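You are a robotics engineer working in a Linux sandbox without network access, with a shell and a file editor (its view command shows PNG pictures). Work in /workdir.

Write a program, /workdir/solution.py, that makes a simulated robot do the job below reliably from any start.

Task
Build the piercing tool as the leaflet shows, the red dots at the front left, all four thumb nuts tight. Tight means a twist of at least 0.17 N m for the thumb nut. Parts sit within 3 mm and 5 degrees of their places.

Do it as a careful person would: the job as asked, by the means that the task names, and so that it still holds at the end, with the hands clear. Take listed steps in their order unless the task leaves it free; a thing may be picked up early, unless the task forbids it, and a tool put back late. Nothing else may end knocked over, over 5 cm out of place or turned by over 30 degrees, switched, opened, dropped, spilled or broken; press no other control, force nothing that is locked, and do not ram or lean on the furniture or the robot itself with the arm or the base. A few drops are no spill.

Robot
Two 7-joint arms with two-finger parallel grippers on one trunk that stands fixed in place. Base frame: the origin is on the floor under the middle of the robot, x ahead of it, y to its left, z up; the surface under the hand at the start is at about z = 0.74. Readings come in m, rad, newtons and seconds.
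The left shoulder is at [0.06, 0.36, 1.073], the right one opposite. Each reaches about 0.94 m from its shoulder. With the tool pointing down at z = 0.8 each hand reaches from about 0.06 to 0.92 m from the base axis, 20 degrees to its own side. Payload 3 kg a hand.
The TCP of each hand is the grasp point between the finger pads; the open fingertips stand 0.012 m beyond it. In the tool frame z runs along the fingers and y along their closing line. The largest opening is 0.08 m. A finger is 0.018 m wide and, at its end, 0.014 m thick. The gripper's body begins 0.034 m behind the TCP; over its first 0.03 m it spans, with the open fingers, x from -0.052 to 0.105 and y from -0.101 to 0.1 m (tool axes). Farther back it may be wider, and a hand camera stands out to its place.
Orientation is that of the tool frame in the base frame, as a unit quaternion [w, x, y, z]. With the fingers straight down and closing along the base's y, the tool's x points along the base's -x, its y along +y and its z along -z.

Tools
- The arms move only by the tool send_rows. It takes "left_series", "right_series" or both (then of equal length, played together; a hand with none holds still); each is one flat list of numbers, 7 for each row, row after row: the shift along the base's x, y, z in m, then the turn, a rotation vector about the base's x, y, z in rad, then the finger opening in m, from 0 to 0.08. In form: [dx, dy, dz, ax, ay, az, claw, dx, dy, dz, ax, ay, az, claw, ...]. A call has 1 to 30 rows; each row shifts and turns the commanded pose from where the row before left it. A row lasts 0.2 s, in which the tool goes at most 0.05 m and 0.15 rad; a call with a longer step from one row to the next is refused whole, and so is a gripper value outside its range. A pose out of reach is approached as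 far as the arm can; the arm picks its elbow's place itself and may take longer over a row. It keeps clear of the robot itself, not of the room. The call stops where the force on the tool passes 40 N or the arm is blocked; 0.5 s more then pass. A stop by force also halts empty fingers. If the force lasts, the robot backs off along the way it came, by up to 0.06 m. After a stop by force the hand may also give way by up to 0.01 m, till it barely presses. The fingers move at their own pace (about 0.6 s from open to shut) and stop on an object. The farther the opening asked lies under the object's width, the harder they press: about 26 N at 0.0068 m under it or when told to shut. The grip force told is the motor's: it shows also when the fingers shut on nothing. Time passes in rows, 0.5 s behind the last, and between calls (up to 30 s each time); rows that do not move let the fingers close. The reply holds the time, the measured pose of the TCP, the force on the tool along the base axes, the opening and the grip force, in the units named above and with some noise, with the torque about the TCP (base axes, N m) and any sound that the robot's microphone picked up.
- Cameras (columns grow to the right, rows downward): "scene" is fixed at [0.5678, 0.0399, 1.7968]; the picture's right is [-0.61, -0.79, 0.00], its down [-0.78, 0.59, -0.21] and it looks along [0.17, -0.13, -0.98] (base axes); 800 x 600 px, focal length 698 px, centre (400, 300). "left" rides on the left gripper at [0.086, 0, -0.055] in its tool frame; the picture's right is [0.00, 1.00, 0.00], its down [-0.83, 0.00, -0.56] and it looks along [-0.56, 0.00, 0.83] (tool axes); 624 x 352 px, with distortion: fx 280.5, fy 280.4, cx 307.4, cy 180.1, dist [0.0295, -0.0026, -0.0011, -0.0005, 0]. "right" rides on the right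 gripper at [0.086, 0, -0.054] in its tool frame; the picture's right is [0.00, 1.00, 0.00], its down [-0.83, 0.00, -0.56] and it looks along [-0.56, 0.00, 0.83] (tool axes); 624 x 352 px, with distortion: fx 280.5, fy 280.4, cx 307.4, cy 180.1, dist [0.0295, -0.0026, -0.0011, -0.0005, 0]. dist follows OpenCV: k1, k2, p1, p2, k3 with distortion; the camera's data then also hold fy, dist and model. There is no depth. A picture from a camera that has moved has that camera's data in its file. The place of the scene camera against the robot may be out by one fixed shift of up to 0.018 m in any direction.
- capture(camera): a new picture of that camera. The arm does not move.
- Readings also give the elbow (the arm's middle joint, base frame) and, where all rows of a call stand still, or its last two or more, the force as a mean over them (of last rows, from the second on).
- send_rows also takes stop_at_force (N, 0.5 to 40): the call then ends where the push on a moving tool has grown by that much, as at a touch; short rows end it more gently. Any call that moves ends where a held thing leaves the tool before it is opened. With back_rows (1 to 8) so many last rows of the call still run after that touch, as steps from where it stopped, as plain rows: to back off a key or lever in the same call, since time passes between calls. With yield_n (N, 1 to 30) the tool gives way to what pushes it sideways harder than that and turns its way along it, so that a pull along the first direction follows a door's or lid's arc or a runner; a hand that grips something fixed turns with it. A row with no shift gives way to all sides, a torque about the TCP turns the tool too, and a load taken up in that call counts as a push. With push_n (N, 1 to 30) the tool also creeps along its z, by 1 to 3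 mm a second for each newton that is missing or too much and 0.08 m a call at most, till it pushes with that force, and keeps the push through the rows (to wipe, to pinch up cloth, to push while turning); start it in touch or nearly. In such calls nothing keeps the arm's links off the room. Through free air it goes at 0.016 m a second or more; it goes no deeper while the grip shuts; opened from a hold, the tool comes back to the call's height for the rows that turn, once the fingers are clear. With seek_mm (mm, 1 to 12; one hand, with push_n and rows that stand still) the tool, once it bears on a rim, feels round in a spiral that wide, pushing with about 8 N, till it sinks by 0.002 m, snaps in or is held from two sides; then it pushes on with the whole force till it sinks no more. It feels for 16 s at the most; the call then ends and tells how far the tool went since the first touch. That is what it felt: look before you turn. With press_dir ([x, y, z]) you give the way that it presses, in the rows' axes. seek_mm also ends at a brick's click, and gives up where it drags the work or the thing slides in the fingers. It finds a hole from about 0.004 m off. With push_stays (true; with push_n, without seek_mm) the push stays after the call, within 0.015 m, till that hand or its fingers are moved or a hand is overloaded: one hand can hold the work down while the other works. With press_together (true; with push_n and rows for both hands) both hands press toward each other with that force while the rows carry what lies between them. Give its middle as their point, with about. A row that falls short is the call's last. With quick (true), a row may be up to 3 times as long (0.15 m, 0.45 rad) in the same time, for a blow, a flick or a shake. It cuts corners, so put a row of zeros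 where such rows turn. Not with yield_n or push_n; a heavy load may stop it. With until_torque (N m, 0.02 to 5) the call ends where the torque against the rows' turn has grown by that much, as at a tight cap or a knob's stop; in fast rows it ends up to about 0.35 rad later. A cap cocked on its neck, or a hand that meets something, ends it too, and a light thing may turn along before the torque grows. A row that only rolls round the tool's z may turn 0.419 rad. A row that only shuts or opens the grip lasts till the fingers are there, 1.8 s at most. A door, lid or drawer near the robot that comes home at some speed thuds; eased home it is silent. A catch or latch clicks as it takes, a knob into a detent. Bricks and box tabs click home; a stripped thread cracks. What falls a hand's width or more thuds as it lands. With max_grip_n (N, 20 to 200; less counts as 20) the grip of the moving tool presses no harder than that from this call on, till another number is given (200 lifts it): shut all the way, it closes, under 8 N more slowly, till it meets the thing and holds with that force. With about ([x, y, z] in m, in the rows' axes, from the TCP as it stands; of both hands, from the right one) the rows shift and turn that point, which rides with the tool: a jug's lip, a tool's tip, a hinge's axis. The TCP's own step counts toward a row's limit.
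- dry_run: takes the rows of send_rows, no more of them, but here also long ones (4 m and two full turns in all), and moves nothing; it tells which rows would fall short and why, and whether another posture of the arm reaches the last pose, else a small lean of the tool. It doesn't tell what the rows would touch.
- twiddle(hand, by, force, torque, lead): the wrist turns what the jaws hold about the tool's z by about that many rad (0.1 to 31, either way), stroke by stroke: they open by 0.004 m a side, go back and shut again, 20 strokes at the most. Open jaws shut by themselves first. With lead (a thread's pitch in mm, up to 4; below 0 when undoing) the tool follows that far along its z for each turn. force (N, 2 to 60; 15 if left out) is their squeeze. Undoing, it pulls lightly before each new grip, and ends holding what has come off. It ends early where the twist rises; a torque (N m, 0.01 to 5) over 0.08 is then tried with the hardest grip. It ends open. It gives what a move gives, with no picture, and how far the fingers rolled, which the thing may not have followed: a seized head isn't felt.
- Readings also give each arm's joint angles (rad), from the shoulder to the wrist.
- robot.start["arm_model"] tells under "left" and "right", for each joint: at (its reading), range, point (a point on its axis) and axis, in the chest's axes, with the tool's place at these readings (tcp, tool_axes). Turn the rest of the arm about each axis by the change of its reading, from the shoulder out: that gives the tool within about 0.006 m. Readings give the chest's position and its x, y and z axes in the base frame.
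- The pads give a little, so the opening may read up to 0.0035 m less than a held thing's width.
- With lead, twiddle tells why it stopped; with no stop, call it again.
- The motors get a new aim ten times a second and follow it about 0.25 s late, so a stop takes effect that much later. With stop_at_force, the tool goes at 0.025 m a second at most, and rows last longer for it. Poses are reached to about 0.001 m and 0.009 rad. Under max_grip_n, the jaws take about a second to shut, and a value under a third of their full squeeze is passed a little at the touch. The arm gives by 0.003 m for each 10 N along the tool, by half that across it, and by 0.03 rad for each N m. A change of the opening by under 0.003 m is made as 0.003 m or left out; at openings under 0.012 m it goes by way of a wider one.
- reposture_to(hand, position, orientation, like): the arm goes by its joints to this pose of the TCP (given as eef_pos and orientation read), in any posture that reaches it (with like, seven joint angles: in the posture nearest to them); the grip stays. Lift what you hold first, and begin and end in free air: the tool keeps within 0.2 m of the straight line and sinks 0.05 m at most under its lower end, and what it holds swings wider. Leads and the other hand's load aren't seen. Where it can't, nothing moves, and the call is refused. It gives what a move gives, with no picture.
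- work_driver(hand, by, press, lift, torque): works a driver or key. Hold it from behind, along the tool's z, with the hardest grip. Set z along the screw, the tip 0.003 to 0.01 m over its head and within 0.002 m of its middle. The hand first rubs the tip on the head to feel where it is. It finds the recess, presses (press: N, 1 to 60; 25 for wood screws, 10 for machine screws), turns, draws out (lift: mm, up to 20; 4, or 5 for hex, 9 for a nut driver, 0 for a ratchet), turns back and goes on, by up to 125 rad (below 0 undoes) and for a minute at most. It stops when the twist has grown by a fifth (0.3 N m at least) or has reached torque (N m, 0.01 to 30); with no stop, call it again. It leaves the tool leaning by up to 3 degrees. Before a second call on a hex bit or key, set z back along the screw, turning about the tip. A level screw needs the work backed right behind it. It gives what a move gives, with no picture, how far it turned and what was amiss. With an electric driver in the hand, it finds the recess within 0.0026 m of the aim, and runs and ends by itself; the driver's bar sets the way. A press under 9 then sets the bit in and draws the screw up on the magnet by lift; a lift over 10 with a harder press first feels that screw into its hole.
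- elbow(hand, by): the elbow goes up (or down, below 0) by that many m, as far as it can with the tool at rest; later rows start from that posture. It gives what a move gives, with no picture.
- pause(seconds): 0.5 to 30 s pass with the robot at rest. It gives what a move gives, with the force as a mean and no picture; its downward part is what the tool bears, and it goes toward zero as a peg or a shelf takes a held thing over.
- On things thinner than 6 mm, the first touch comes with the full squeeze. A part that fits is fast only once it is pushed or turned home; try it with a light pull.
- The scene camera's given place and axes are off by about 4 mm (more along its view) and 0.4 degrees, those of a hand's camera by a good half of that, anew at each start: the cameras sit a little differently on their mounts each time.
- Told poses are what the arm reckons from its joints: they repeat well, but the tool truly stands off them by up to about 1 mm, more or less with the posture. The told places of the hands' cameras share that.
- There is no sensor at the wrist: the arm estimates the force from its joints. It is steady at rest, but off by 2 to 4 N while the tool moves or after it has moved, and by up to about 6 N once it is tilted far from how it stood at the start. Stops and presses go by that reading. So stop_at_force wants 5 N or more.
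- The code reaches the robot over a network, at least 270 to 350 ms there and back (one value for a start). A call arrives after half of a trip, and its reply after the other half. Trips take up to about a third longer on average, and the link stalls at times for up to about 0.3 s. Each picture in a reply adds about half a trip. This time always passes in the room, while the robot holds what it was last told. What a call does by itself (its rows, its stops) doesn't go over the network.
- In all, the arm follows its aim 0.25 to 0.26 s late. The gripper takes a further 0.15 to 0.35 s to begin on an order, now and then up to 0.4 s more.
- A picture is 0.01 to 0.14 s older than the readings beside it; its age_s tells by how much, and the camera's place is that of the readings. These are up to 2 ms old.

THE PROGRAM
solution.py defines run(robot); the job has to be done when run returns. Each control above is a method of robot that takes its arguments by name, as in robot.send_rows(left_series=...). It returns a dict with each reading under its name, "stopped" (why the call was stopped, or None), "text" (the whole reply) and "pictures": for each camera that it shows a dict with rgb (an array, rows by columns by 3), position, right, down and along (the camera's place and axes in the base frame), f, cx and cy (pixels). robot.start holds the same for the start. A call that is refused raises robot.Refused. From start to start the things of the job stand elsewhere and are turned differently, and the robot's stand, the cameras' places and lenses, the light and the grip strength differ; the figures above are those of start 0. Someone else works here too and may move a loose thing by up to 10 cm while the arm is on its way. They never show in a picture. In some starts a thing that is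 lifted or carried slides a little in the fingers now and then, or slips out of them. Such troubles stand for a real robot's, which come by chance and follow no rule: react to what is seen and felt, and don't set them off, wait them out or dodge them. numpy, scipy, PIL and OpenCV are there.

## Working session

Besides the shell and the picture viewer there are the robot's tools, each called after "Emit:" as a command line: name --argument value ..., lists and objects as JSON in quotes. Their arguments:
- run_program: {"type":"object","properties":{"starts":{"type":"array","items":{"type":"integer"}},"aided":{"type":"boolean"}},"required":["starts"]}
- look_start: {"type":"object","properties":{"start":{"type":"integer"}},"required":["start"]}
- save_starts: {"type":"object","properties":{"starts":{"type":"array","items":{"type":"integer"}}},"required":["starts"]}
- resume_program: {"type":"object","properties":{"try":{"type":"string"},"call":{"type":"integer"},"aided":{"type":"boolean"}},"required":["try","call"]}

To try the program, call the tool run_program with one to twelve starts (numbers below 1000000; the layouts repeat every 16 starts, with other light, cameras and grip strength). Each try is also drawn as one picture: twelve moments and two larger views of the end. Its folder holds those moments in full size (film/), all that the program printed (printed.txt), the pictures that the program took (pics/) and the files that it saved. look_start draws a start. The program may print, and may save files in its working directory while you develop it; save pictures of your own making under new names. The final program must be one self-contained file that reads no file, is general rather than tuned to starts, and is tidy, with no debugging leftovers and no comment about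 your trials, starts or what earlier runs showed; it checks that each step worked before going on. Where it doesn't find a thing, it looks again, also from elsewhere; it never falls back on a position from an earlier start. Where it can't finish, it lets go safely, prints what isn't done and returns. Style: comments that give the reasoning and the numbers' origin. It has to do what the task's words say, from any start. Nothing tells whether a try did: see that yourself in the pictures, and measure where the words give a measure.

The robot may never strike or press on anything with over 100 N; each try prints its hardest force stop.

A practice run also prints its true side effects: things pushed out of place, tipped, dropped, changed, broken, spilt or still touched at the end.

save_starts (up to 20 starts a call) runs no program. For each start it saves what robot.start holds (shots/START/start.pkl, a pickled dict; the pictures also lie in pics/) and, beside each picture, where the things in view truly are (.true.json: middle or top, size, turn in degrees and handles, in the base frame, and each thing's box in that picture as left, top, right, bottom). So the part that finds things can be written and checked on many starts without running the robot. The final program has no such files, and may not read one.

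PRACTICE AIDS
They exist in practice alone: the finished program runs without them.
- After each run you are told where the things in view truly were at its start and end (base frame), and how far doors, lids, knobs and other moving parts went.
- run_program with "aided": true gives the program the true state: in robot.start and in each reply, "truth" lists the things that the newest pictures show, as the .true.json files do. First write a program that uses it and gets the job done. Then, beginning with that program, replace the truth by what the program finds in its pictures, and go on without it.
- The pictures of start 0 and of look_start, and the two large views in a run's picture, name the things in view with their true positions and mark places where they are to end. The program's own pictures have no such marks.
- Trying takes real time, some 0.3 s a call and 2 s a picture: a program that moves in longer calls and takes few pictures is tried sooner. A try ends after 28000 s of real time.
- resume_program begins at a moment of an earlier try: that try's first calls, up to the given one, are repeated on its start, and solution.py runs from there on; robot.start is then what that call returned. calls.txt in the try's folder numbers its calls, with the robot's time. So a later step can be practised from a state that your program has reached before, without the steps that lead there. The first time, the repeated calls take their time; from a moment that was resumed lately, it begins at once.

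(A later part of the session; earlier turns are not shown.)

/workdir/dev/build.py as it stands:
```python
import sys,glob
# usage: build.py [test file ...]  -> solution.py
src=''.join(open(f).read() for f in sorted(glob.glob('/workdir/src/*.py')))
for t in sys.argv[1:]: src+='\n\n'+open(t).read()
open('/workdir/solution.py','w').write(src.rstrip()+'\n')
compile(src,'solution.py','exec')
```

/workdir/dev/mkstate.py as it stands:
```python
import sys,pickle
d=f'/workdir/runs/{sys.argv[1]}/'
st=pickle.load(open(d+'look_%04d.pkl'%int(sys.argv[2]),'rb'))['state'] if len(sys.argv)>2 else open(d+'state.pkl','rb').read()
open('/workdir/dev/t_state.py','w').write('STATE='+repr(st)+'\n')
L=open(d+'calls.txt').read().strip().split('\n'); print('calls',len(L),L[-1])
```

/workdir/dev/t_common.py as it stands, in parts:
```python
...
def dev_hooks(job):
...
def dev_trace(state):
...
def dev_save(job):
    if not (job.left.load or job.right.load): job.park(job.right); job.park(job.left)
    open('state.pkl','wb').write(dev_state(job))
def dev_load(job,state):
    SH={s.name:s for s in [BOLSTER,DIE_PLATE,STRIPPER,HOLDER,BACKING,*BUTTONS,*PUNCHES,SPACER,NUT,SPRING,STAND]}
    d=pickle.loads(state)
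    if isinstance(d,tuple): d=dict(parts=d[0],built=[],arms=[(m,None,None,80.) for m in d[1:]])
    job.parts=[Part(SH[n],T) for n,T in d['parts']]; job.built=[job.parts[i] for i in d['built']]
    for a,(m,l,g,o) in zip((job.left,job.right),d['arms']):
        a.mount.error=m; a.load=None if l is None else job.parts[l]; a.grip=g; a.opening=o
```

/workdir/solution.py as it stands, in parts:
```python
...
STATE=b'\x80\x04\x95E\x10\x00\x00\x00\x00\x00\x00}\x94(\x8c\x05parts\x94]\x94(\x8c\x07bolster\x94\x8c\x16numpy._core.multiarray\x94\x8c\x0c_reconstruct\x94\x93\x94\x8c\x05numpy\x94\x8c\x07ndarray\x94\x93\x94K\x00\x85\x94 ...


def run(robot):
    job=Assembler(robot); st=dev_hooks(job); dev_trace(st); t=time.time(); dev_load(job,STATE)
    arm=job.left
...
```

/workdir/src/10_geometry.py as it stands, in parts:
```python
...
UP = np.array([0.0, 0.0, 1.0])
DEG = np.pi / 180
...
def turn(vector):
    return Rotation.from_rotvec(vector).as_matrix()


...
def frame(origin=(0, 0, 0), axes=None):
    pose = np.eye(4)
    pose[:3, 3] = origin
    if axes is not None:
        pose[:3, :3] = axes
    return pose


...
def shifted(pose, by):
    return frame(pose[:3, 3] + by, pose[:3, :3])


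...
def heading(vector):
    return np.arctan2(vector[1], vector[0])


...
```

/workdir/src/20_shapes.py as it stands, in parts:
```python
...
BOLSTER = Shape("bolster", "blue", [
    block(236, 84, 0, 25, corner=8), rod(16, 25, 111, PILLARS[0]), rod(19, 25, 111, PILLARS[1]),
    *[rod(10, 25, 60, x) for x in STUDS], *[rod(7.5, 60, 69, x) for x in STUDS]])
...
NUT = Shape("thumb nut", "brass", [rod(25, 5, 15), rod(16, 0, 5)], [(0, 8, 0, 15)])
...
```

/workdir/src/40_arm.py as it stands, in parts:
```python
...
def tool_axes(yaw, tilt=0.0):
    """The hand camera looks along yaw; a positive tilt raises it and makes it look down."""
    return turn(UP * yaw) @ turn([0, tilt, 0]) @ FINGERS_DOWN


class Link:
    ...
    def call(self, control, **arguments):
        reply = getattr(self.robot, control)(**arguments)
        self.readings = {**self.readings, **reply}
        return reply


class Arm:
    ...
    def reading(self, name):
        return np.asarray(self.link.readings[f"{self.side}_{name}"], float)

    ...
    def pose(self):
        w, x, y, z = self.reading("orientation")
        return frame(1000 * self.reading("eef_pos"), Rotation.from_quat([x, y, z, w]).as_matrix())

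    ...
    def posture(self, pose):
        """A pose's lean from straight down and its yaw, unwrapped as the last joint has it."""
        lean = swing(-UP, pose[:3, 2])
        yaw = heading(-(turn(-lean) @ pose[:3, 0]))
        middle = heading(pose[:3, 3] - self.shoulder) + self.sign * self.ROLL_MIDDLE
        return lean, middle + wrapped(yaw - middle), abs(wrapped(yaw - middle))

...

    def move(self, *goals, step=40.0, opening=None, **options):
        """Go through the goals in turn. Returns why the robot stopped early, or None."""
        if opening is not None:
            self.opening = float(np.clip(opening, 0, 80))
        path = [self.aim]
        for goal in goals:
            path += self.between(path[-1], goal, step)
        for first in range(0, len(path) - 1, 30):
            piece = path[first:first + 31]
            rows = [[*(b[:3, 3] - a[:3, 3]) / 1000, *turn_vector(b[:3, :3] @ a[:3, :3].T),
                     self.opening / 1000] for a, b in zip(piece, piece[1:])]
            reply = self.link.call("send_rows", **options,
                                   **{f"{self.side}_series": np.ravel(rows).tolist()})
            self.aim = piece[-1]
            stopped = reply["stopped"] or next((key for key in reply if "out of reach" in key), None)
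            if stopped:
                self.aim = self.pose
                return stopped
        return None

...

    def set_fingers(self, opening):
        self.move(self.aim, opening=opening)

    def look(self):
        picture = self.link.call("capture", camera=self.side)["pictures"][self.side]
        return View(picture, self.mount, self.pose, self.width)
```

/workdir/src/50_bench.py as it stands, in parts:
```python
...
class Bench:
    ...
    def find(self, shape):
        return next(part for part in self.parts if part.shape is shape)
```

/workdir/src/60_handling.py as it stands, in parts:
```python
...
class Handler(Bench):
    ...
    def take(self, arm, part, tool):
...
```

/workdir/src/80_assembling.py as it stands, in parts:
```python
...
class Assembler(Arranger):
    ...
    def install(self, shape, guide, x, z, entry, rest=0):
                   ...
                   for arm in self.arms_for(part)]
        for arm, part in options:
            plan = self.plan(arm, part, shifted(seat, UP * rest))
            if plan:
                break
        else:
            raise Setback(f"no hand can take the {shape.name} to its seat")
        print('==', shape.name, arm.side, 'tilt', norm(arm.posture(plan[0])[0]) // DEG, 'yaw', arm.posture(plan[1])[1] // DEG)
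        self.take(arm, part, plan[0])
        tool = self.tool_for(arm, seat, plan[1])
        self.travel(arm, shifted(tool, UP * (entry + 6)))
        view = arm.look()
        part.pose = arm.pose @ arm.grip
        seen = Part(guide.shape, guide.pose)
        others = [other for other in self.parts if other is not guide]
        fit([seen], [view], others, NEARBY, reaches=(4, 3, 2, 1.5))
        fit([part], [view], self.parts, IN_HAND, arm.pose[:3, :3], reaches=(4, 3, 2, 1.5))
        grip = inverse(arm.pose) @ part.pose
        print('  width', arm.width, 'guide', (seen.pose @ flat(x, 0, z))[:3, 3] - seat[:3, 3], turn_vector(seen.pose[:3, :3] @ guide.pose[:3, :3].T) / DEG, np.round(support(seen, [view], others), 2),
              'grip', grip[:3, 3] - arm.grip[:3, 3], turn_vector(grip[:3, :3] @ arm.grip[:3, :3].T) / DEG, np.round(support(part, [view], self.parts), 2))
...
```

Emit:
resume_program --try "021_start0" --call 324

```text
start 0: the program ran to its end; ended at 728 s after 13 calls; force stops 0; side effects: none; picture: runs/023_start0/film.png
truly, at the start (base frame, m): bolster middle [0.793, -0.109, 0.796], turned -82.0 degrees; die plate middle [0.901, -0.27, 0.747], turned -92.0 degrees; small die button middle [0.678, 0.186, 0.751], turned -86.0 degrees; small punch middle [0.881, 0.172, 0.773], turned -118.0 degrees; medium die button middle [0.754, 0.067, 0.751], turned -124.0 degrees; medium punch middle [0.857, 0.128, 0.773], turned -118.0 degrees; large die button middle [0.782, 0.107, 0.751], turned -69.0 degrees; large punch middle [0.904, 0.216, 0.773], turned -118.0 degrees; spacer middle [0.608, -0.054, 0.746], turned -90.0 degrees; spacer middle [0.679, 0.127, 0.746], turned -55.0 degrees; stripper plate middle [0.75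, -0.371, 0.745], turned -88.0 degrees; die spring middle [0.624, 0.12, 0.77], turned -118.0 degrees; die spring middle [0.719, 0.175, 0.77], turned -81.0 degrees; punch holder middle [0.767, -0.509, 0.761], turned -16.0 degrees; backing plate middle [0.654, -0.356, 0.75], turned -126.0 degrees; thumb nut middle [0.703, -0.031, 0.747], turned -60.0 degrees
truly, at the end (base frame, m): bolster middle [0.698, -0.047, 0.796], turned -91.0 degrees; die plate middle [0.698, -0.047, 0.772], turned -91.0 degrees; small punch middle [0.881, 0.172, 0.773], turned -118.0 degrees; medium punch middle [0.857, 0.128, 0.773], turned -118.0 degrees; large punch middle [0.904, 0.216, 0.773], turned -118.0 degrees; spacer middle [0.698, -0.099, 0.785], turned -109.0 degrees; spacer middle [0.699, 0.005, 0.785], turned 6.0 degrees; stripper plate middle [0.699, -0.047, 0.796], turned -91.0 degrees; die spring middle [0.624, 0.12, 0.77], turned -118.0 degrees; die spring middle [0.719, 0.179, 0.77], turned -25.0 degrees; punch holder middle [0.767, -0.509, 0.761], turned -16.0 degrees; backing plate middle [0.654, -0.356, 0.75], turned -126.0 degrees; thumb nut middle [0.6, 0.011, 0.747], turned -20.0 degrees; thumb nut middle [0.71, -0.21, 0.747], turned -104.0 degrees; thumb nut middle [0.601, -0.149, 0.747], turned -90.0 degrees; thumb nut middle [0.639, -0.209, 0.747], turned -109.0 degrees
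start 636.3 [718.8 174.3 801.3] yaw -17.0 j7 -0.044 [ 1.   1.  -0.9] [-0.2  -0.03  0.21] 40.0 
1.5 644.1 [718.6 174.8 801.2] yaw -103.2 j7 -1.349 [ 0.5  0.9 -0.7] [-0.33 -0.09  0.06] 45.400000000000006 fingers rolled: 1.501 strokes: 2
back 647.3 [718.8 174.8 801.3] yaw -17.0 j7 -0.021 [-0.2  0.2 -1.1] [-0.28 -0.28  0.16] 42.4 
1.9 655.4 [719.3 174.8 801.5] yaw -126.3 j7 -1.709 [-0.3  0.6 -0.9] [-0.46 -0.31  0.03] 45.1 fingers rolled: 1.902 strokes: 2
back 659.2 [718.9 174.6 801.6] yaw -17.0 j7 -0.012 [-0.2  0.7 -1.2] [-0.23 -0.15  0.07] 42.1 
2.5 667.9 [720.3 175.2 801.4] yaw -160.3 j7 -2.234 [-0.5  0.7 -0.1] [-0.18 -0.16  0.05] 45.199999999999996 fingers rolled: 2.496 strokes: 2
back 672.7 [717.9 174.1 801.5] yaw -17.0 j7 -0.007 [ 0.3  1.3 -0.7] [-0.46 -0.06  0.31] 42.1 
4 691.5 [717.8 174.3 801.1] yaw -64.8 j7 -0.745 [-0.2 -0.7 -0.6] [-0.32 -0.17  0.11] 45.6 fingers rolled: 3.997 strokes: 3
back 693.8 [719.  174.2 801.6] yaw -17.1 j7 -0.002 [-0.3  0.8 -1.1] [-0.51  0.08  0.25] 41.6 
8 724.2 [717.6 176.2 801. ] yaw -116.7 j7 -1.536 [ 0.6 -1.1 -0.9] [-0.1  -0.26  0.09] 45.6 fingers rolled: 7.994 strokes: 4
back 727.8 [718.8 174.5 801.4] yaw -16.9 j7 0.002 [-0.1 -0.8  0.5] [-0.27 -0.26  0.2 ] 41.7
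```

```bash
cd /workdir && python3 - <<'EOF'
p='src/80_assembling.py'; s=open(p).read()
s=s.replace('''        self.take(arm, part, plan[0])
''','''        self.take(arm, part, plan[0])
        if shape is NUT:
            plan = None, frame(axes=tool_axes(heading(seat[:3, 0]) + np.pi + 56 * DEG))
''')
open(p,'w').write(s)
EOF
cat > dev/t_b.py <<'EOF'
def run(robot):
    job=Assembler(robot); st=dev_hooks(job); dev_trace(st); t=time.time(); dev_load(job,STATE)
    arm=job.right
    def tell(w): r=arm.link.readings; print(w,r['time_s'],arm.pose[:3,3],'yaw',round(arm.posture(arm.pose)[1]/DEG,1),arm.force,arm.reading('ft_torque'),round(arm.width,1),r['text'][r['text'].find('chest axes'):].partition('\n')[2][:400].replace('\n',' '))
    job.install(NUT,BOLSTER,-52,61,9,6)
    tool=arm.aim; nut=arm.load
    for k in range(16):
        r=arm.link.call('twiddle',hand='right',by=1.95,force=15,lead=1.25,torque=0.25); tell(k); arm.aim=arm.pose; arm.opening=38; arm.load=None
        tool=shifted(tool,UP*(max(arm.pose[2,3],821.5)-tool[2,3]))
        arm.move(tool)
        if k%3==0 or r['stopped']:
            arm.look(); print([(t['foot_top_z'],t['yaw'],t['tilt']) for t in arm.link.readings['truth'] if t['name']=='thumb nut' and t['centre'][2]>0.78])
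    dev_save(job)
EOF
python3 dev/build.py dev/t_common.py dev/t_state.py dev/t_b.py
```

```text
(no output)
```

Emit:
resume_program --try "021_start0" --call 324 --aided true

```text
start 0: the program ran to its end; ended at 861 s after 56 calls; force stops 0; side effects: none; picture: runs/024_start0/film.png
truly, at the start (base frame, m): bolster middle [0.793, -0.109, 0.796], turned -82.0 degrees; die plate middle [0.901, -0.27, 0.747], turned -92.0 degrees; small die button middle [0.678, 0.186, 0.751], turned -86.0 degrees; small punch middle [0.881, 0.172, 0.773], turned -118.0 degrees; medium die button middle [0.754, 0.067, 0.751], turned -124.0 degrees; medium punch middle [0.857, 0.128, 0.773], turned -118.0 degrees; large die button middle [0.782, 0.107, 0.751], turned -69.0 degrees; large punch middle [0.904, 0.216, 0.773], turned -118.0 degrees; spacer middle [0.608, -0.054, 0.746], turned -90.0 degrees; spacer middle [0.679, 0.127, 0.746], turned -55.0 degrees; stripper plate middle [0.75, -0.371, 0.745], turned -88.0 degrees; die spring middle [0.624, 0.12, 0.77], turned -118.0 degrees; die spring middle [0.719, 0.175, 0.77], turned -81.0 degrees; punch holder middle [0.767, -0.509, 0.761], turned -16.0 degrees; backing plate middle [0.654, -0.356, 0.75], turned -126.0 degrees; thumb nut middle [0.703, -0.031, 0.747], turned -60.0 degrees
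truly, at the end (base frame, m): bolster middle [0.699, -0.047, 0.796], turned -91.0 degrees; die plate middle [0.698, -0.047, 0.772], turned -91.0 degrees; small punch middle [0.881, 0.172, 0.773], turned -118.0 degrees; medium punch middle [0.857, 0.128, 0.773], turned -118.0 degrees; large punch middle [0.904, 0.216, 0.773], turned -118.0 degrees; spacer middle [0.698, -0.099, 0.785], turned -109.0 degrees; spacer middle [0.699, 0.005, 0.785], turned 6.0 degrees; stripper plate middle [0.699, -0.047, 0.796], turned -91.0 degrees; die spring middle [0.624, 0.12, 0.77], turned -118.0 degrees; die spring middle [0.719, 0.175, 0.77], turned -81.0 degrees; punch holder middle [0.767, -0.509, 0.761], turned -16.0 degrees; backing plate middle [0.654, -0.356, 0.75], turned -126.0 degrees; thumb nut middle [0.6, 0.011, 0.747], turned -20.0 degrees; thumb nut middle [0.71, -0.21, 0.747], turned -104.0 degrees; thumb nut middle [0.699, 0.005, 0.81], turned 7.0 degrees; thumb nut middle [0.639, -0.209, 0.747], turned -109.0 degrees
ow 1 (right hand): it sank and bears again, or is held from two sides; the commanded pose is now the measured one
   seek [ 0.05 -0.2   7.65] [ 0.4  -0.34 -0.17] [ 1.9 -0.7  0.9]  it sank and bears again, or i
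   down [ 0.1  -0.23  7.55] [ 0.33 -0.19 -0.17] [ 1.6 -0.7  0.6] stopped in row 3 (right hand):
STOP 17 stopped in row 1 (right hand): it sank and bears again, or is held from two sides; the commanded pose is now the measured one
   seek [ 0.15 -0.25  7.45] [ 0.55 -0.63 -0.17] [ 2.1 -0.2  0.5]  it sank and bears again, or i
0 668.4 [699.4   4.7 828.1] yaw 33.1 [-0.5 -0.8 -0.1] [ 0.11 -0.04  0.  ] 37.9 fingers rolled: 1.955 strokes: 2
[([0.808, 0.823], -116.0, 0)]
1 681.0 [699.    4.5 827.6] yaw 33.5 [-0.4 -1.6 -0.6] [ 0.23 -0.06 -0.05] 38.1 fingers rolled: 1.955 strokes: 2
2 692.8 [699.1   5.1 827.6] yaw 33.2 [ 0.5 -1.9  0.2] [ 0.25  0.17 -0.06] 38.1 fingers rolled: 1.955 strokes: 2
3 705.0 [699.5   5.  827.6] yaw 33.0 [ 0.9 -0.1 -0.3] [0.04 0.11 0.  ] 37.8 fingers rolled: 1.955 strokes: 2
[([0.807, 0.822], -90.0, 0)]
4 717.7 [699.    4.7 827.6] yaw 33.4 [-0.6 -0.9 -0.2] [ 0.02 -0.05 -0.08] 37.8 fingers rolled: 1.955 strokes: 2
5 729.5 [699.    4.9 826.6] yaw 33.1 [ 0.4 -0.9 -0.1] [ 0.    0.02 -0.09] 38.1 fingers rolled: 1.955 strokes: 2
6 741.7 [699.    4.9 826.7] yaw 33.4 [ 0.8 -0.9  0.8] [0.14 0.05 0.06] 37.9 fingers rolled: 1.955 strokes: 2
[([0.806, 0.821], -66.0, 0)]
7 754.1 [699.4   5.3 826.2] yaw 33.2 [ 0.7 -1.5 -0.1] [ 0.25  0.08 -0.07] 37.8 fingers rolled: 1.955 strokes: 2
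8 766.1 [699.1   4.9 825.5] yaw 33.5 [ 0.4 -1.   0.3] [ 0.06  0.12 -0.06] 37.9 fingers rolled: 1.955 strokes: 2
9 778.1 [699.2   4.8 825.4] yaw 33.0 [ 0.7 -1.1  0.7] [ 0.04  0.1  -0.06] 37.8 fingers rolled: 1.955 strokes: 2
[([0.805, 0.82], -41.0, 0)]
10 790.7 [699.2   5.  824.9] yaw 33.5 [ 1.2 -0.7  0.3] [ 0.06  0.12 -0.03] 37.9 fingers rolled: 1.955 strokes: 2
11 802.6 [699.    4.9 824.5] yaw 33.1 [ 0.2 -0.6  1. ] [ 0.04 -0.07  0.01] 37.7 fingers rolled: 1.955 strokes: 2
12 814.8 [699.    4.8 824.2] yaw 33.4 [ 0.1 -1.5  0.9] [ 0.05  0.07 -0.11] 37.9 fingers rolled: 1.955 strokes: 2
[([0.803, 0.818], -17.0, 0)]
13 827.2 [699.1   4.7 824. ] yaw 33.4 [ 0.1 -0.6  0.5] [ 0.09  0.   -0.09] 37.7 fingers rolled: 1.955 strokes: 2
14 839.1 [699.7   5.3 823.5] yaw 33.2 [ 0.7 -1.1 -0.3] [ 0.14  0.08 -0.02] 38.1 fingers rolled: 1.955 strokes: 2
15 851.2 [698.8   4.5 823.6] yaw 33.2 [ 0.5 -1.4  0.5] [ 0.16  0.03 -0.02] 37.7 fingers rolled: 1.955 strokes: 2
[([0.802, 0.817], 7.0, 0)]
```

```bash
cd /workdir; head -12 runs/024_start0/printed.txt | cut -c1-250; python3 dev/mkstate.py 024_start0 54; cat > dev/t_b.py <<'EOF'
def run(robot):
    job=Assembler(robot); st=dev_hooks(job); dev_trace(st); t=time.time(); dev_load(job,STATE)
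    arm=job.right
    def tell(w): r=arm.link.readings; print(w,r['time_s'],arm.pose[:3,3],'yaw',round(arm.posture(arm.pose)[1]/DEG,1),arm.force,arm.reading('ft_torque'),round(arm.width,1),r['text'][r['text'].find('chest axes'):].partition('\n')[2][:400].replace('\n',' '))
    tool=arm.aim
    for k in range(7):
        r=arm.link.call('twiddle',hand='right',by=1.95,force=15,lead=1.25,torque=0.22); tell(k); arm.aim=arm.pose; arm.opening=38; arm.load=None
        tool=shifted(tool,UP*(max(arm.pose[2,3],821.5)-tool[2,3]))
        arm.move(tool)
        arm.look(); print([(t['foot_top_z'],t['yaw'],t['tilt'],[(k,v) for k,v in t.items() if k not in ('name','centre','size','yaw','tilt','foot_top_z')]) for t in arm.link.readings['truth'] if t['name']=='thumb nut' and t['centre'][2]>0.78],time.time()-t)
    arm.move(shifted(tool,UP*40),step=8)
    dev_save(job)
EOF
python3 dev/build.py dev/t_common.py dev/t_state.py dev/t_b.py
```

```text
== thumb nut right tilt 0.0 yaw 69.0
  width 23.900000000000002 guide [-0.37 -0.31 -0.23] [-0.11 -0.    0.38] [0.74 0.47] grip [-0.11  0.03 -0.02] [-0.   -0.37 -0.  ] [0.59 0.91]
   above [-0.17  0.51 11.25] [ 0.14 -0.02 -0.17] [ 1.5 -0.8 -0.1] 
   down [-0.01 -0.28  7.75] [ 0.18  0.09 -0.06] [ 1.2 -1.4  0.2] stopped in row 4 (right hand):
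STOP 15 stopped in row 1 (right hand): it sank and bears again, or is held from two sides; the commanded pose is now the measured one
   seek [ 0.05 -0.2   7.65] [ 0.4  -0.34 -0.17] [ 1.9 -0.7  0.9]  it sank and bears again, or i
   down [ 0.1  -0.23  7.55] [ 0.33 -0.19 -0.17] [ 1.6 -0.7  0.6] stopped in row 3 (right hand):
STOP 17 stopped in row 1 (right hand): it sank and bears again, or is held from two sides; the commanded pose is now the measured one
   seek [ 0.15 -0.25  7.45] [ 0.55 -0.63 -0.17] [ 2.1 -0.2  0.5]  it sank and bears again, or i
0 668.4 [699.4   4.7 828.1] yaw 33.1 [-0.5 -0.8 -0.1] [ 0.11 -0.04  0.  ] 37.9 fingers rolled: 1.955 strokes: 2
[([0.808, 0.823], -116.0, 0)]
1 681.0 [699.    4.5 827.6] yaw 33.5 [-0.4 -1.6 -0.6] [ 0.23 -0.06 -0.05] 38.1 fingers rolled: 1.955 strokes: 2Traceback (most recent call last):
  File "/workdir/dev/mkstate.py", line 3, in <module>
    st=pickle.load(open(d+'look_%04d.pkl'%int(sys.argv[2]),'rb'))['state'] if len(sys.argv)>2 else open(d+'state.pkl','rb').read()
                   ~~~~^^^^^^^^^^^^^^^^^^^^^^^^^^^^^^^^^^^^^^^^^
FileNotFoundError: [Errno 2] No such file or directory: '/workdir/runs/024_start0/look_0054.pkl'
```

Emit:
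resume_program --try "024_start0" --call 378 --aided true

```text
start 0: the program ran to its end; ended at 996 s after 23 calls; force stops 0; side effects: none; picture: runs/025_start0/film.png
truly, at the start (base frame, m): bolster middle [0.793, -0.109, 0.796], turned -82.0 degrees; die plate middle [0.901, -0.27, 0.747], turned -92.0 degrees; small die button middle [0.678, 0.186, 0.751], turned -86.0 degrees; small punch middle [0.881, 0.172, 0.773], turned -118.0 degrees; medium die button middle [0.754, 0.067, 0.751], turned -124.0 degrees; medium punch middle [0.857, 0.128, 0.773], turned -118.0 degrees; large die button middle [0.782, 0.107, 0.751], turned -69.0 degrees; large punch middle [0.904, 0.216, 0.773], turned -118.0 degrees; spacer middle [0.608, -0.054, 0.746], turned -90.0 degrees; spacer middle [0.679, 0.127, 0.746], turned -55.0 degrees; stripper plate middle [0.75, -0.371, 0.745], turned -88.0 degrees; die spring middle [0.624, 0.12, 0.77], turned -118.0 degrees; die spring middle [0.719, 0.175, 0.77], turned -81.0 degrees; punch holder middle [0.767, -0.509, 0.761], turned -16.0 degrees; backing plate middle [0.654, -0.356, 0.75], turned -126.0 degrees; thumb nut middle [0.703, -0.031, 0.747], turned -60.0 degrees
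truly, at the end (base frame, m): bolster middle [0.699, -0.047, 0.796], turned -91.0 degrees; die plate middle [0.698, -0.047, 0.772], turned -91.0 degrees; small punch middle [0.881, 0.172, 0.773], turned -118.0 degrees; medium punch middle [0.857, 0.128, 0.773], turned -118.0 degrees; large punch middle [0.904, 0.216, 0.773], turned -118.0 degrees; spacer middle [0.698, -0.099, 0.785], turned -109.0 degrees; spacer middle [0.699, 0.005, 0.785], turned 6.0 degrees; stripper plate middle [0.698, -0.047, 0.796], turned -91.0 degrees; die spring middle [0.624, 0.12, 0.77], turned -118.0 degrees; die spring middle [0.719, 0.175, 0.77], turned -81.0 degrees; punch holder middle [0.767, -0.509, 0.761], turned -16.0 degrees; backing plate middle [0.654, -0.356, 0.75], turned -126.0 degrees; thumb nut middle [0.6, 0.011, 0.747], turned -20.0 degrees; thumb nut middle [0.71, -0.21, 0.747], turned -104.0 degrees; thumb nut middle [0.699, 0.005, 0.808], turned -12.0 degrees; thumb nut middle [0.639, -0.209, 0.747], turned -109.0 degrees
0 863.4 [699.1   4.9 823.1] yaw 33.2 [ 0.4 -2.   0.9] [ 0.25  0.04 -0.02] 38.1 fingers rolled: 1.955 strokes: 2
[([0.802, 0.817], -104.0, 0, [])] 16.444692850112915
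1 875.9 [699.1   5.  823.3] yaw 33.2 [ 1.7 -1.3  0.8] [0.05 0.17 0.11] 37.7 fingers rolled: 1.955 strokes: 2
[([0.801, 0.816], 144.0, 0, [])] 32.87756872177124
2 888.2 [699.2   5.  822.9] yaw 33.5 [-0.3 -1.1  1. ] [ 0.05 -0.03 -0.01] 38.1 fingers rolled: 1.955 strokes: 2
[([0.801, 0.816], 32.0, 0, [])] 49.635491132736206
3 912.7 [698.5   3.9 821.6] yaw 57.6 [ 1.3 -1.1  0.2] [0.02 0.11 0.02] 37.8 fingers rolled: 1.955 strokes: 3
[([0.801, 0.816], -10.0, 0, [])] 82.16549396514893
4 936.2 [699.4   4.8 822.1] yaw 22.8 [-0.4 -1.3  1.3] [-0.02 -0.02 -0.04] 37.7 fingers rolled: 1.955 strokes: 3
[([0.801, 0.816], -10.0, 0, [])] 114.58117961883545
5 960.4 [698.4   4.2 821.4] yaw 21.0 [-2.2 -4.  -0.3] [ 0.25 -0.08  0.07] 37.7 fingers rolled: 1.955 strokes: 3
[([0.801, 0.816], -11.0, 0, [])] 149.19831609725952
6 983.8 [698.9   4.5 820.9] yaw 23.2 [ 1.  -0.8  0. ] [ 0.02  0.11 -0.02] 38.2 fingers rolled: 1.955 strokes: 3
[([0.801, 0.816], -12.0, 0, [])] 182.5913119316101
```

```bash
cd /workdir && ls runs/025_start0/look*; python3 dev/mkstate.py 025_start0 9; cat > dev/t_b.py <<'EOF'
def run(robot):
    job=Assembler(robot); st=dev_hooks(job); dev_trace(st); t=time.time(); dev_load(job,STATE)
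    arm=job.right
    def tell(w): r=arm.link.readings; print(w,r['time_s'],arm.pose[:3,3],'yaw',round(arm.posture(arm.pose)[1]/DEG,1),arm.force,arm.reading('ft_torque'),round(arm.width,1),r['right_grip_force'],r['text'][r['text'].find('chest axes'):].partition('\n')[2][:400].replace('\n',' '))
    def nut(): arm.look(); print([(t['foot_top_z'],t['yaw']) for t in arm.link.readings['truth'] if t['name']=='thumb nut' and t['centre'][2]>0.78],time.time()-t)
    tool=arm.aim
    for tq in (0.1,0.14,0.17,0.19):
        r=arm.link.call('twiddle',hand='right',by=1.2,force=15,lead=1.25,torque=tq); tell(tq); arm.aim=arm.pose; arm.opening=38; arm.load=None
        arm.move(tool); nut()
    tell('open')
    for k in range(3): arm.move(frame(tool[:3,3],turn(-UP*0.05*(k+1))@tool[:3,:3])); tell('free')
    arm.set_fingers(0); tell('shut')
    for k in range(3,10): arm.move(frame(tool[:3,3],turn(-UP*0.05*(k+1))@tool[:3,:3])); tell('turn')
    arm.set_fingers(38); tell('open'); nut()
EOF
python3 dev/build.py dev/t_common.py dev/t_state.py dev/t_b.py
```

```text
runs/025_start0/look_0003.pkl
runs/025_start0/look_0006.pkl
runs/025_start0/look_0009.pkl
runs/025_start0/look_0012.pkl
runs/025_start0/look_0015.pkl
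runs/025_start0/look_0018.pkl
runs/025_start0/look_0021.pkl
calls 401 401 995.6 s send_rows
```

Emit:
resume_program --try "025_start0" --call 387 --aided true

```text
start 0: the program ran to its end; ended at 966 s after 25 calls; force stops 0; side effects: none; picture: runs/026_start0/film.png
truly, at the start (base frame, m): bolster middle [0.793, -0.109, 0.796], turned -82.0 degrees; die plate middle [0.901, -0.27, 0.747], turned -92.0 degrees; small die button middle [0.678, 0.186, 0.751], turned -86.0 degrees; small punch middle [0.881, 0.172, 0.773], turned -118.0 degrees; medium die button middle [0.754, 0.067, 0.751], turned -124.0 degrees; medium punch middle [0.857, 0.128, 0.773], turned -118.0 degrees; large die button middle [0.782, 0.107, 0.751], turned -69.0 degrees; large punch middle [0.904, 0.216, 0.773], turned -118.0 degrees; spacer middle [0.608, -0.054, 0.746], turned -90.0 degrees; spacer middle [0.679, 0.127, 0.746], turned -55.0 degrees; stripper plate middle [0.75, -0.371, 0.745], turned -88.0 degrees; die spring middle [0.624, 0.12, 0.77], turned -118.0 degrees; die spring middle [0.719, 0.175, 0.77], turned -81.0 degrees; punch holder middle [0.767, -0.509, 0.761], turned -16.0 degrees; backing plate middle [0.654, -0.356, 0.75], turned -126.0 degrees; thumb nut middle [0.703, -0.031, 0.747], turned -60.0 degrees
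truly, at the end (base frame, m): bolster middle [0.699, -0.047, 0.796], turned -91.0 degrees; die plate middle [0.698, -0.047, 0.772], turned -91.0 degrees; small punch middle [0.881, 0.172, 0.773], turned -118.0 degrees; medium die button middle [0.699, -0.045, 0.777], turned -168.0 degrees; medium punch middle [0.857, 0.128, 0.773], turned -118.0 degrees; large die button middle [0.698, -0.072, 0.776], turned -103.0 degrees; large punch middle [0.904, 0.216, 0.773], turned -118.0 degrees; spacer middle [0.699, 0.005, 0.785], turned 6.0 degrees; stripper plate middle [0.698, -0.047, 0.796], turned -91.0 degrees; die spring middle [0.624, 0.12, 0.77], turned -118.0 degrees; die spring middle [0.719, 0.175, 0.77], turned -81.0 degrees; punch holder middle [0.767, -0.509, 0.761], turned -16.0 degrees; backing plate middle [0.654, -0.356, 0.75], turned -126.0 degrees; thumb nut middle [0.6, 0.011, 0.747], turned -20.0 degrees; thumb nut middle [0.71, -0.21, 0.747], turned -104.0 degrees; thumb nut middle [0.699, 0.005, 0.808], turned -13.0 degrees
STOP 1 the twist at the wrist rose to the torque asked for
0.1 906.5 [699.2   5.1 822.3] yaw 110.6 [ 1.1 -1.8  0.4] [0.11 0.13 0.01] 37.8 0.1 fingers rolled: 0.384 strokes: 2 stopped: the twist at the wrist rose to the torque asked for
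[([0.801, 0.816], -2.0)] 19.30556631088257
STOP 4 the twist at the wrist rose to the torque asked for
0.14 921.6 [699.4   4.8 822.3] yaw 140.2 [ 0.3 -0.9 -0.3] [ 0.05  0.06 -0.05] 37.8 0.1 fingers rolled: 0.035 strokes: 2 stopped: the twist at the wrist rose to the torque asked for
[([0.801, 0.816], -8.0)] 37.68304228782654
STOP 7 the twist at the wrist rose to the torque asked for
0.17 935.8 [699.5   4.6 822.1] yaw 137.4 [-0.6 -1.1  0.8] [ 0.16 -0.02  0.03] 36.8 0.1 fingers rolled: 0.035 strokes: 2 stopped: the twist at the wrist rose to the torque asked for
[([0.801, 0.816], -9.0)] 55.47208213806152
STOP 10 the twist at the wrist rose to the torque asked for
0.19 950.0 [699.5   4.8 822.8] yaw 135.8 [ 0.5 -1.5 -0.1] [0.06 0.09 0.07] 37.0 0.0 fingers rolled: 0.035 strokes: 2 stopped: the twist at the wrist rose to the torque asked for
[([0.801, 0.816], -9.0)] 73.68803715705872
open 951.2 [699.3   5.2 823.2] yaw 144.8 [ 0.5 -1.8  0.4] [ 0.14  0.18 -0.04] 37.0 0.0 
free 952.7 [699.3   5.2 823.1] yaw 142.1 [ 0.4 -1.3  0.1] [0.16 0.06 0.01] 37.0 0.0 
free 953.7 [699.4   4.8 822.9] yaw 139.1 [ 0.5 -1.7  0.1] [ 0.07  0.12 -0.08] 37.0 0.0 
free 954.8 [698.6   5.1 822.5] yaw 136.4 [ 0.7 -1.7 -0.2] [ 0.06  0.09 -0.02] 37.0 0.0 
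shut 956.6 [698.6   5.2 822.7] yaw 136.4 [ 2.4 -0.4 -0.2] [0.06 0.11 0.03] 23.7 25.8 
turn 957.7 [698.6   5.3 822.6] yaw 134.1 [ 0.6 -2.2 -0.3] [0.14 0.08 0.18] 23.7 25.8 
turn 958.7 [698.4   5.5 822.6] yaw 131.0 [ 1.4 -1.2 -0.3] [0.14 0.12 0.16] 23.7 26.0 
turn 959.7 [698.8   5.2 822.6] yaw 128.4 [ 0.3 -1.  -0.7] [0.17 0.05 0.05] 23.7 26.1 
turn 960.8 [699.1   4.8 822.6] yaw 125.3 [ 1.7 -1.2 -0.5] [-0.03  0.16  0.11] 23.9 25.7 
turn 961.8 [698.9   5.  822.6] yaw 122.5 [ 0.  -1.9  0.5] [-0.06  0.11  0.15] 23.9 26.5 
turn 962.8 [698.8   5.1 822.6] yaw 119.3 [-0.2 -1.7 -0.6] [0.02 0.14 0.12] 23.9 25.8 
turn 963.9 [699.    4.9 822.6] yaw 116.7 [-0.1 -2.4 -0.7] [0.11 0.1  0.15] 23.8 25.6 
open 965.3 [699.    4.9 822.7] yaw 116.5 [ 0.5 -2.1 -0.9] [0.13 0.09 0.01] 37.8 0.1 
[([0.801, 0.816], -13.0)] 95.53269720077515
```

```bash
cd /workdir; cat runs/026_start0/printed.txt
```

```text
STOP 1 the twist at the wrist rose to the torque asked for
0.1 906.5 [699.2   5.1 822.3] yaw 110.6 [ 1.1 -1.8  0.4] [0.11 0.13 0.01] 37.8 0.1 fingers rolled: 0.384 strokes: 2 stopped: the twist at the wrist rose to the torque asked for
[([0.801, 0.816], -2.0)] 19.30556631088257
STOP 4 the twist at the wrist rose to the torque asked for
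0.14 921.6 [699.4   4.8 822.3] yaw 140.2 [ 0.3 -0.9 -0.3] [ 0.05  0.06 -0.05] 37.8 0.1 fingers rolled: 0.035 strokes: 2 stopped: the twist at the wrist rose to the torque asked for
[([0.801, 0.816], -8.0)] 37.68304228782654
STOP 7 the twist at the wrist rose to the torque asked for
0.17 935.8 [699.5   4.6 822.1] yaw 137.4 [-0.6 -1.1  0.8] [ 0.16 -0.02  0.03] 36.8 0.1 fingers rolled: 0.035 strokes: 2 stopped: the twist at the wrist rose to the torque asked for
[([0.801, 0.816], -9.0)] 55.47208213806152
STOP 10 the twist at the wrist rose to the torque asked for
0.19 950.0 [699.5   4.8 822.8] yaw 135.8 [ 0.5 -1.5 -0.1] [0.06 0.09 0.07] 37.0 0.0 fingers rolled: 0.035 strokes: 2 stopped: the twist at the wrist rose to the torque asked for
[([0.801, 0.816], -9.0)] 73.68803715705872
open 951.2 [699.3   5.2 823.2] yaw 144.8 [ 0.5 -1.8  0.4] [ 0.14  0.18 -0.04] 37.0 0.0 
free 952.7 [699.3   5.2 823.1] yaw 142.1 [ 0.4 -1.3  0.1] [0.16 0.06 0.01] 37.0 0.0 
free 953.7 [699.4   4.8 822.9] yaw 139.1 [ 0.5 -1.7  0.1] [ 0.07  0.12 -0.08] 37.0 0.0 
free 954.8 [698.6   5.1 822.5] yaw 136.4 [ 0.7 -1.7 -0.2] [ 0.06  0.09 -0.02] 37.0 0.0 
shut 956.6 [698.6   5.2 822.7] yaw 136.4 [ 2.4 -0.4 -0.2] [0.06 0.11 0.03] 23.7 25.8 
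turn 957.7 [698.6   5.3 822.6] yaw 134.1 [ 0.6 -2.2 -0.3] [0.14 0.08 0.18] 23.7 25.8 
turn 958.7 [698.4   5.5 822.6] yaw 131.0 [ 1.4 -1.2 -0.3] [0.14 0.12 0.16] 23.7 26.0 
turn 959.7 [698.8   5.2 822.6] yaw 128.4 [ 0.3 -1.  -0.7] [0.17 0.05 0.05] 23.7 26.1 
turn 960.8 [699.1   4.8 822.6] yaw 125.3 [ 1.7 -1.2 -0.5] [-0.03  0.16  0.11] 23.9 25.7 
turn 961.8 [698.9   5.  822.6] yaw 122.5 [ 0.  -1.9  0.5] [-0.06  0.11  0.15] 23.9 26.5 
turn 962.8 [698.8   5.1 822.6] yaw 119.3 [-0.2 -1.7 -0.6] [0.02 0.14 0.12] 23.9 25.8 
turn 963.9 [699.    4.9 822.6] yaw 116.7 [-0.1 -2.4 -0.7] [0.11 0.1  0.15] 23.8 25.6 
open 965.3 [699.    4.9 822.7] yaw 116.5 [ 0.5 -2.1 -0.9] [0.13 0.09 0.01] 37.8 0.1 
[([0.801, 0.816], -13.0)] 95.53269720077515
```

```bash
cd /workdir && python3 - <<'EOF'
p='src/40_arm.py'; s=open(p).read()
s=s.replace('''    def set_fingers(self, opening):''','''    def ratchet(self, angle, opening):
        """Two strokes: shut, roll clockwise, open and roll back. A still row lets the arm catch up."""
        still, roll = np.zeros(6), np.append(np.zeros(3), self.aim[:3, 2] * angle / 5)
        rows = [[*row, width / 1000] for way, width in ((1, 0), (-1, opening))
                for row in [still, *[way * roll] * 5, still]]
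        self.opening = opening
        return self.send(rows * 2)

    def set_fingers(self, opening):''')
s=s.replace('''            reply = self.link.call("send_rows", **options,
                                   **{f"{self.side}_series": np.ravel(rows).tolist()})
            self.aim = piece[-1]
            stopped = reply["stopped"] or next((key for key in reply if "out of reach" in key), None)
            if stopped:
                self.aim = self.pose
                return stopped
''','''            self.aim = piece[-1]
            if stopped := self.send(rows, **options):
                return stopped
''')
s=s.replace('''    def move(self, *goals''','''    def send(self, rows, **options):
        """Play rows. Returns why the robot stopped early, or None."""
        options[f"{self.side}_series"] = np.ravel(rows).tolist()
        reply = self.link.call("send_rows", **options)
        stopped = reply["stopped"] or next((key for key in reply if "out of reach" in key), None)
        if stopped:
            self.aim = self.pose
        return stopped

    def move(self, *goals''')
open(p,'w').write(s)
EOF
python3 dev/mkstate.py 025_start0; cat > dev/t_b.py <<'EOF'
def run(robot):
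    job=Assembler(robot); st=dev_hooks(job); dev_trace(st); t=time.time(); dev_load(job,STATE)
    arm=job.right
    def tell(w): r=arm.link.readings; print(w,r['time_s'],arm.pose[:3,3],'yaw',round(arm.posture(arm.pose)[1]/DEG,1),arm.force,round(arm.width,1),r['text'][r['text'].find('chest axes'):].partition('\n')[2][:400].replace('\n',' '))
    def nut(): arm.look(); print([(t['foot_top_z'],t['yaw']) for t in arm.link.readings['truth'] if t['name']=='thumb nut' and t['centre'][2]>0.78 and t['centre'][1]<-0.05],time.time()-t)
    job.install(NUT,BOLSTER,52,61,9,7.5); arm.load=None
    tool=arm.pose
    arm.move(shifted(tool,-UP))
    for k in range(11):
        arm.ratchet(1.9,32); tell(k)
        arm.move(shifted(tool,UP*(max(tool[2,3]-0.76*(k+1),821.5)-tool[2,3])))
        if k in(0,1,5,8,9,10): nut()
    r=arm.link.call('twiddle',hand='right',by=0.7,force=15,lead=1.25,torque=0.18); tell('tw'); arm.aim=arm.pose; arm.opening=38; nut()
    arm.move(shifted(arm.aim,UP*40),step=8)
    dev_save(job)
EOF
python3 dev/build.py dev/t_common.py dev/t_state.py dev/t_b.py
```

```text
calls 401 401 995.6 s send_rows
```

Emit:
resume_program --try "025_start0" --call 401 --aided true

```text
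start 0: the program crashed; ended at 1001 s after 3 calls; force stops 0; side effects: none; picture: runs/027_start0/film.png
truly, at the start (base frame, m): bolster middle [0.793, -0.109, 0.796], turned -82.0 degrees; die plate middle [0.901, -0.27, 0.747], turned -92.0 degrees; small die button middle [0.678, 0.186, 0.751], turned -86.0 degrees; small punch middle [0.881, 0.172, 0.773], turned -118.0 degrees; medium die button middle [0.754, 0.067, 0.751], turned -124.0 degrees; medium punch middle [0.857, 0.128, 0.773], turned -118.0 degrees; large die button middle [0.782, 0.107, 0.751], turned -69.0 degrees; large punch middle [0.904, 0.216, 0.773], turned -118.0 degrees; spacer middle [0.608, -0.054, 0.746], turned -90.0 degrees; spacer middle [0.679, 0.127, 0.746], turned -55.0 degrees; stripper plate middle [0.75, -0.371, 0.745], turned -88.0 degrees; die spring middle [0.624, 0.12, 0.77], turned -118.0 degrees; die spring middle [0.719, 0.175, 0.77], turned -81.0 degrees; punch holder middle [0.767, -0.509, 0.761], turned -16.0 degrees; backing plate middle [0.654, -0.356, 0.75], turned -126.0 degrees; thumb nut middle [0.703, -0.031, 0.747], turned -60.0 degrees
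truly, at the end (base frame, m): bolster middle [0.699, -0.047, 0.796], turned -91.0 degrees; die plate middle [0.698, -0.047, 0.772], turned -91.0 degrees; small punch middle [0.881, 0.172, 0.773], turned -118.0 degrees; medium punch middle [0.857, 0.128, 0.773], turned -118.0 degrees; large punch middle [0.904, 0.216, 0.773], turned -118.0 degrees; spacer middle [0.699, 0.005, 0.785], turned 6.0 degrees; stripper plate middle [0.698, -0.047, 0.796], turned -91.0 degrees; die spring middle [0.624, 0.12, 0.77], turned -118.0 degrees; die spring middle [0.719, 0.175, 0.77], turned -81.0 degrees; punch holder middle [0.767, -0.509, 0.761], turned -16.0 degrees; backing plate middle [0.654, -0.356, 0.75], turned -126.0 degrees; thumb nut middle [0.6, 0.011, 0.747], turned -20.0 degrees; thumb nut middle [0.71, -0.21, 0.747], turned -104.0 degrees; thumb nut middle [0.699, 0.005, 0.808], turned -12.0 degrees; thumb nut middle [0.639, -0.209, 0.747], turned -109.0 degrees; punch block middle [0.881, 0.172, 0.758], turned -118.0 degrees
== thumb nut right tilt 0.0 yaw 70.0
Traceback (most recent call last):
  File "solution.py", line 1202, in run
    job.install(NUT,BOLSTER,52,61,9,7.5); arm.load=None
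    ~~~~~~~~~~~^^^^^^^^^^^^^^^^^^^^^^^^^
  File "solution.py", line 1094, in install
    self.take(arm, part, plan[0])
    ~~~~~~~~~^^^^^^^^^^^^^^^^^^^^
  File "solution.py", line 843, in take
    raise Setback(f"the {part.name} is not where it was")
<run_path>.Setback: the thumb nut is not where it was
```

```bash
cd /workdir; cat runs/027_start0/printed.txt
```

```text
== thumb nut right tilt 0.0 yaw 70.0
Traceback (most recent call last):
  File "solution.py", line 1202, in run
    job.install(NUT,BOLSTER,52,61,9,7.5); arm.load=None
    ~~~~~~~~~~~^^^^^^^^^^^^^^^^^^^^^^^^^
  File "solution.py", line 1094, in install
    self.take(arm, part, plan[0])
    ~~~~~~~~~^^^^^^^^^^^^^^^^^^^^
  File "solution.py", line 843, in take
    raise Setback(f"the {part.name} is not where it was")
<run_path>.Setback: the thumb nut is not where it was
```

```bash
cd /workdir && python3 dev/mkstate.py 024_start0; sed -i 's/    arm=job.right$/    arm=job.right; arm.opening=38/' dev/t_b.py; python3 dev/build.py dev/t_common.py dev/t_state.py dev/t_b.py
```

```text
calls 380 380 861.2 s send_rows
```

Emit:
resume_program --try "025_start0" --call 401 --aided true

```text
start 0: the program ran to its end; ended at 1142 s after 46 calls; force stops 0; side effects: none; picture: runs/028_start0/film.png
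truly, at the start (base frame, m): bolster middle [0.793, -0.109, 0.796], turned -82.0 degrees; die plate middle [0.901, -0.27, 0.747], turned -92.0 degrees; small die button middle [0.678, 0.186, 0.751], turned -86.0 degrees; small punch middle [0.881, 0.172, 0.773], turned -118.0 degrees; medium die button middle [0.754, 0.067, 0.751], turned -124.0 degrees; medium punch middle [0.857, 0.128, 0.773], turned -118.0 degrees; large die button middle [0.782, 0.107, 0.751], turned -69.0 degrees; large punch middle [0.904, 0.216, 0.773], turned -118.0 degrees; spacer middle [0.608, -0.054, 0.746], turned -90.0 degrees; spacer middle [0.679, 0.127, 0.746], turned -55.0 degrees; stripper plate middle [0.75, -0.371, 0.745], turned -88.0 degrees; die spring middle [0.624, 0.12, 0.77], turned -118.0 degrees; die spring middle [0.719, 0.175, 0.77], turned -81.0 degrees; punch holder middle [0.767, -0.509, 0.761], turned -16.0 degrees; backing plate middle [0.654, -0.356, 0.75], turned -126.0 degrees; thumb nut middle [0.703, -0.031, 0.747], turned -60.0 degrees
truly, at the end (base frame, m): bolster middle [0.699, -0.047, 0.796], turned -91.0 degrees; die plate middle [0.699, -0.047, 0.772], turned -91.0 degrees; small punch middle [0.881, 0.172, 0.773], turned -118.0 degrees; medium punch middle [0.857, 0.128, 0.773], turned -118.0 degrees; large punch middle [0.904, 0.216, 0.773], turned -118.0 degrees; spacer middle [0.698, -0.099, 0.785], turned -109.0 degrees; spacer middle [0.699, 0.005, 0.785], turned 6.0 degrees; stripper plate middle [0.698, -0.047, 0.796], turned -91.0 degrees; die spring middle [0.624, 0.12, 0.77], turned -118.0 degrees; die spring middle [0.719, 0.175, 0.77], turned -81.0 degrees; punch holder middle [0.767, -0.509, 0.761], turned -16.0 degrees;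 backing plate middle [0.654, -0.356, 0.75], turned -126.0 degrees; thumb nut middle [0.6, 0.011, 0.747], turned -20.0 degrees; thumb nut middle [0.71, -0.21, 0.747], turned -104.0 degrees; thumb nut middle [0.699, 0.005, 0.808], turned -12.0 degrees; thumb nut middle [0.698, -0.099, 0.808], turned -37.0 degrees
== thumb nut right tilt 0.0 yaw 70.0
  width 23.900000000000002 guide [-0.33 -0.8   0.27] [-0.07 -0.3   0.12] [0.85 0.71] grip [-0.13 -0.02  0.06] [-0.02  1.65  0.  ] [0.46 0.86]
   above [ 0.67 -0.    9.87] [ 0.07 -0.43 -0.16] [ 0.7 -1.1  0.4] 
   down [ 0.17 -0.1   7.27] [ 0.07 -0.43 -0.16] [ 0.5 -1.2  0.4] stopped in row 4 (right hand):
0 1026.1 [698.3 -99.5 827.3] yaw 145.3 [ 0.2 -1.2 -0.3] 32.1 
[([0.808, 0.823], 118.0)] 32.33116888999939
1 1036.0 [698.8 -99.1 827.6] yaw 145.3 [ 0.5 -0.9  1.3] 32.2 
[([0.807, 0.822], -101.0)] 43.08169221878052
2 1045.7 [698.2 -99.6 826.6] yaw 145.1 [ 0.5 -1.1 -0.3] 32.1 
3 1055.1 [697.9 -99.9 826.1] yaw 145.3 [0.6 0.3 0. ] 31.9 
4 1064.4 [697.8 -99.2 824.9] yaw 145.4 [0.7 0.2 0.8] 32.3 
5 1073.9 [698.1 -99.5 824.3] yaw 145.3 [ 0.4 -0.7  0. ] 31.8 
[([0.804, 0.819], 107.0)] 85.73997902870178
6 1083.0 [698.  -99.5 823.5] yaw 145.2 [ 1.6 -0.2 -0.7] 32.1 
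7 1092.1 [697.8 -99.3 822.2] yaw 145.3 [ 0.5 -0.1 -0.5] 32.1 
8 1101.2 [698.7 -99.8 821.7] yaw 145.3 [ 1.4 -0.4  0.9] 32.2 
[([0.802, 0.817], 172.0)] 119.23699855804443
9 1110.7 [698.6 -99.6 820.6] yaw 145.2 [-0.1 -0.2  0.7] 32.2 
[([0.801, 0.816], -36.0)] 130.3336842060089
10 1120.2 [698.4 -99.5 821.1] yaw 145.4 [-0.1 -0.9  1.1] 32.2 
[([0.801, 0.816], -37.0)] 141.32781887054443
STOP 43 the twist at the wrist rose to the torque asked for
tw 1135.0 [ 698.7 -100.1  821.3] yaw 127.4 [ 0.2 -0.6  1. ] 37.9 fingers rolled: 0.297 strokes: 2 stopped: the twist at the wrist rose to the torque asked for
[([0.801, 0.816], -37.0)] 162.75190591812134
```

```bash
cd /workdir; head -12 runs/028_start0/printed.txt
```

```text
== thumb nut right tilt 0.0 yaw 70.0
  width 23.900000000000002 guide [-0.33 -0.8   0.27] [-0.07 -0.3   0.12] [0.85 0.71] grip [-0.13 -0.02  0.06] [-0.02  1.65  0.  ] [0.46 0.86]
   above [ 0.67 -0.    9.87] [ 0.07 -0.43 -0.16] [ 0.7 -1.1  0.4] 
   down [ 0.17 -0.1   7.27] [ 0.07 -0.43 -0.16] [ 0.5 -1.2  0.4] stopped in row 4 (right hand):
0 1026.1 [698.3 -99.5 827.3] yaw 145.3 [ 0.2 -1.2 -0.3] 32.1 
[([0.808, 0.823], 118.0)] 32.33116888999939
1 1036.0 [698.8 -99.1 827.6] yaw 145.3 [ 0.5 -0.9  1.3] 32.2 
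[([0.807, 0.822], -101.0)] 43.08169221878052
2 1045.7 [698.2 -99.6 826.6] yaw 145.1 [ 0.5 -1.1 -0.3] 32.1 
3 1055.1 [697.9 -99.9 826.1] yaw 145.3 [0.6 0.3 0. ] 31.9 
4 1064.4 [697.8 -99.2 824.9] yaw 145.4 [0.7 0.2 0.8] 32.3 
5 1073.9 [698.1 -99.5 824.3] yaw 145.3 [ 0.4 -0.7  0. ] 31.8 
```

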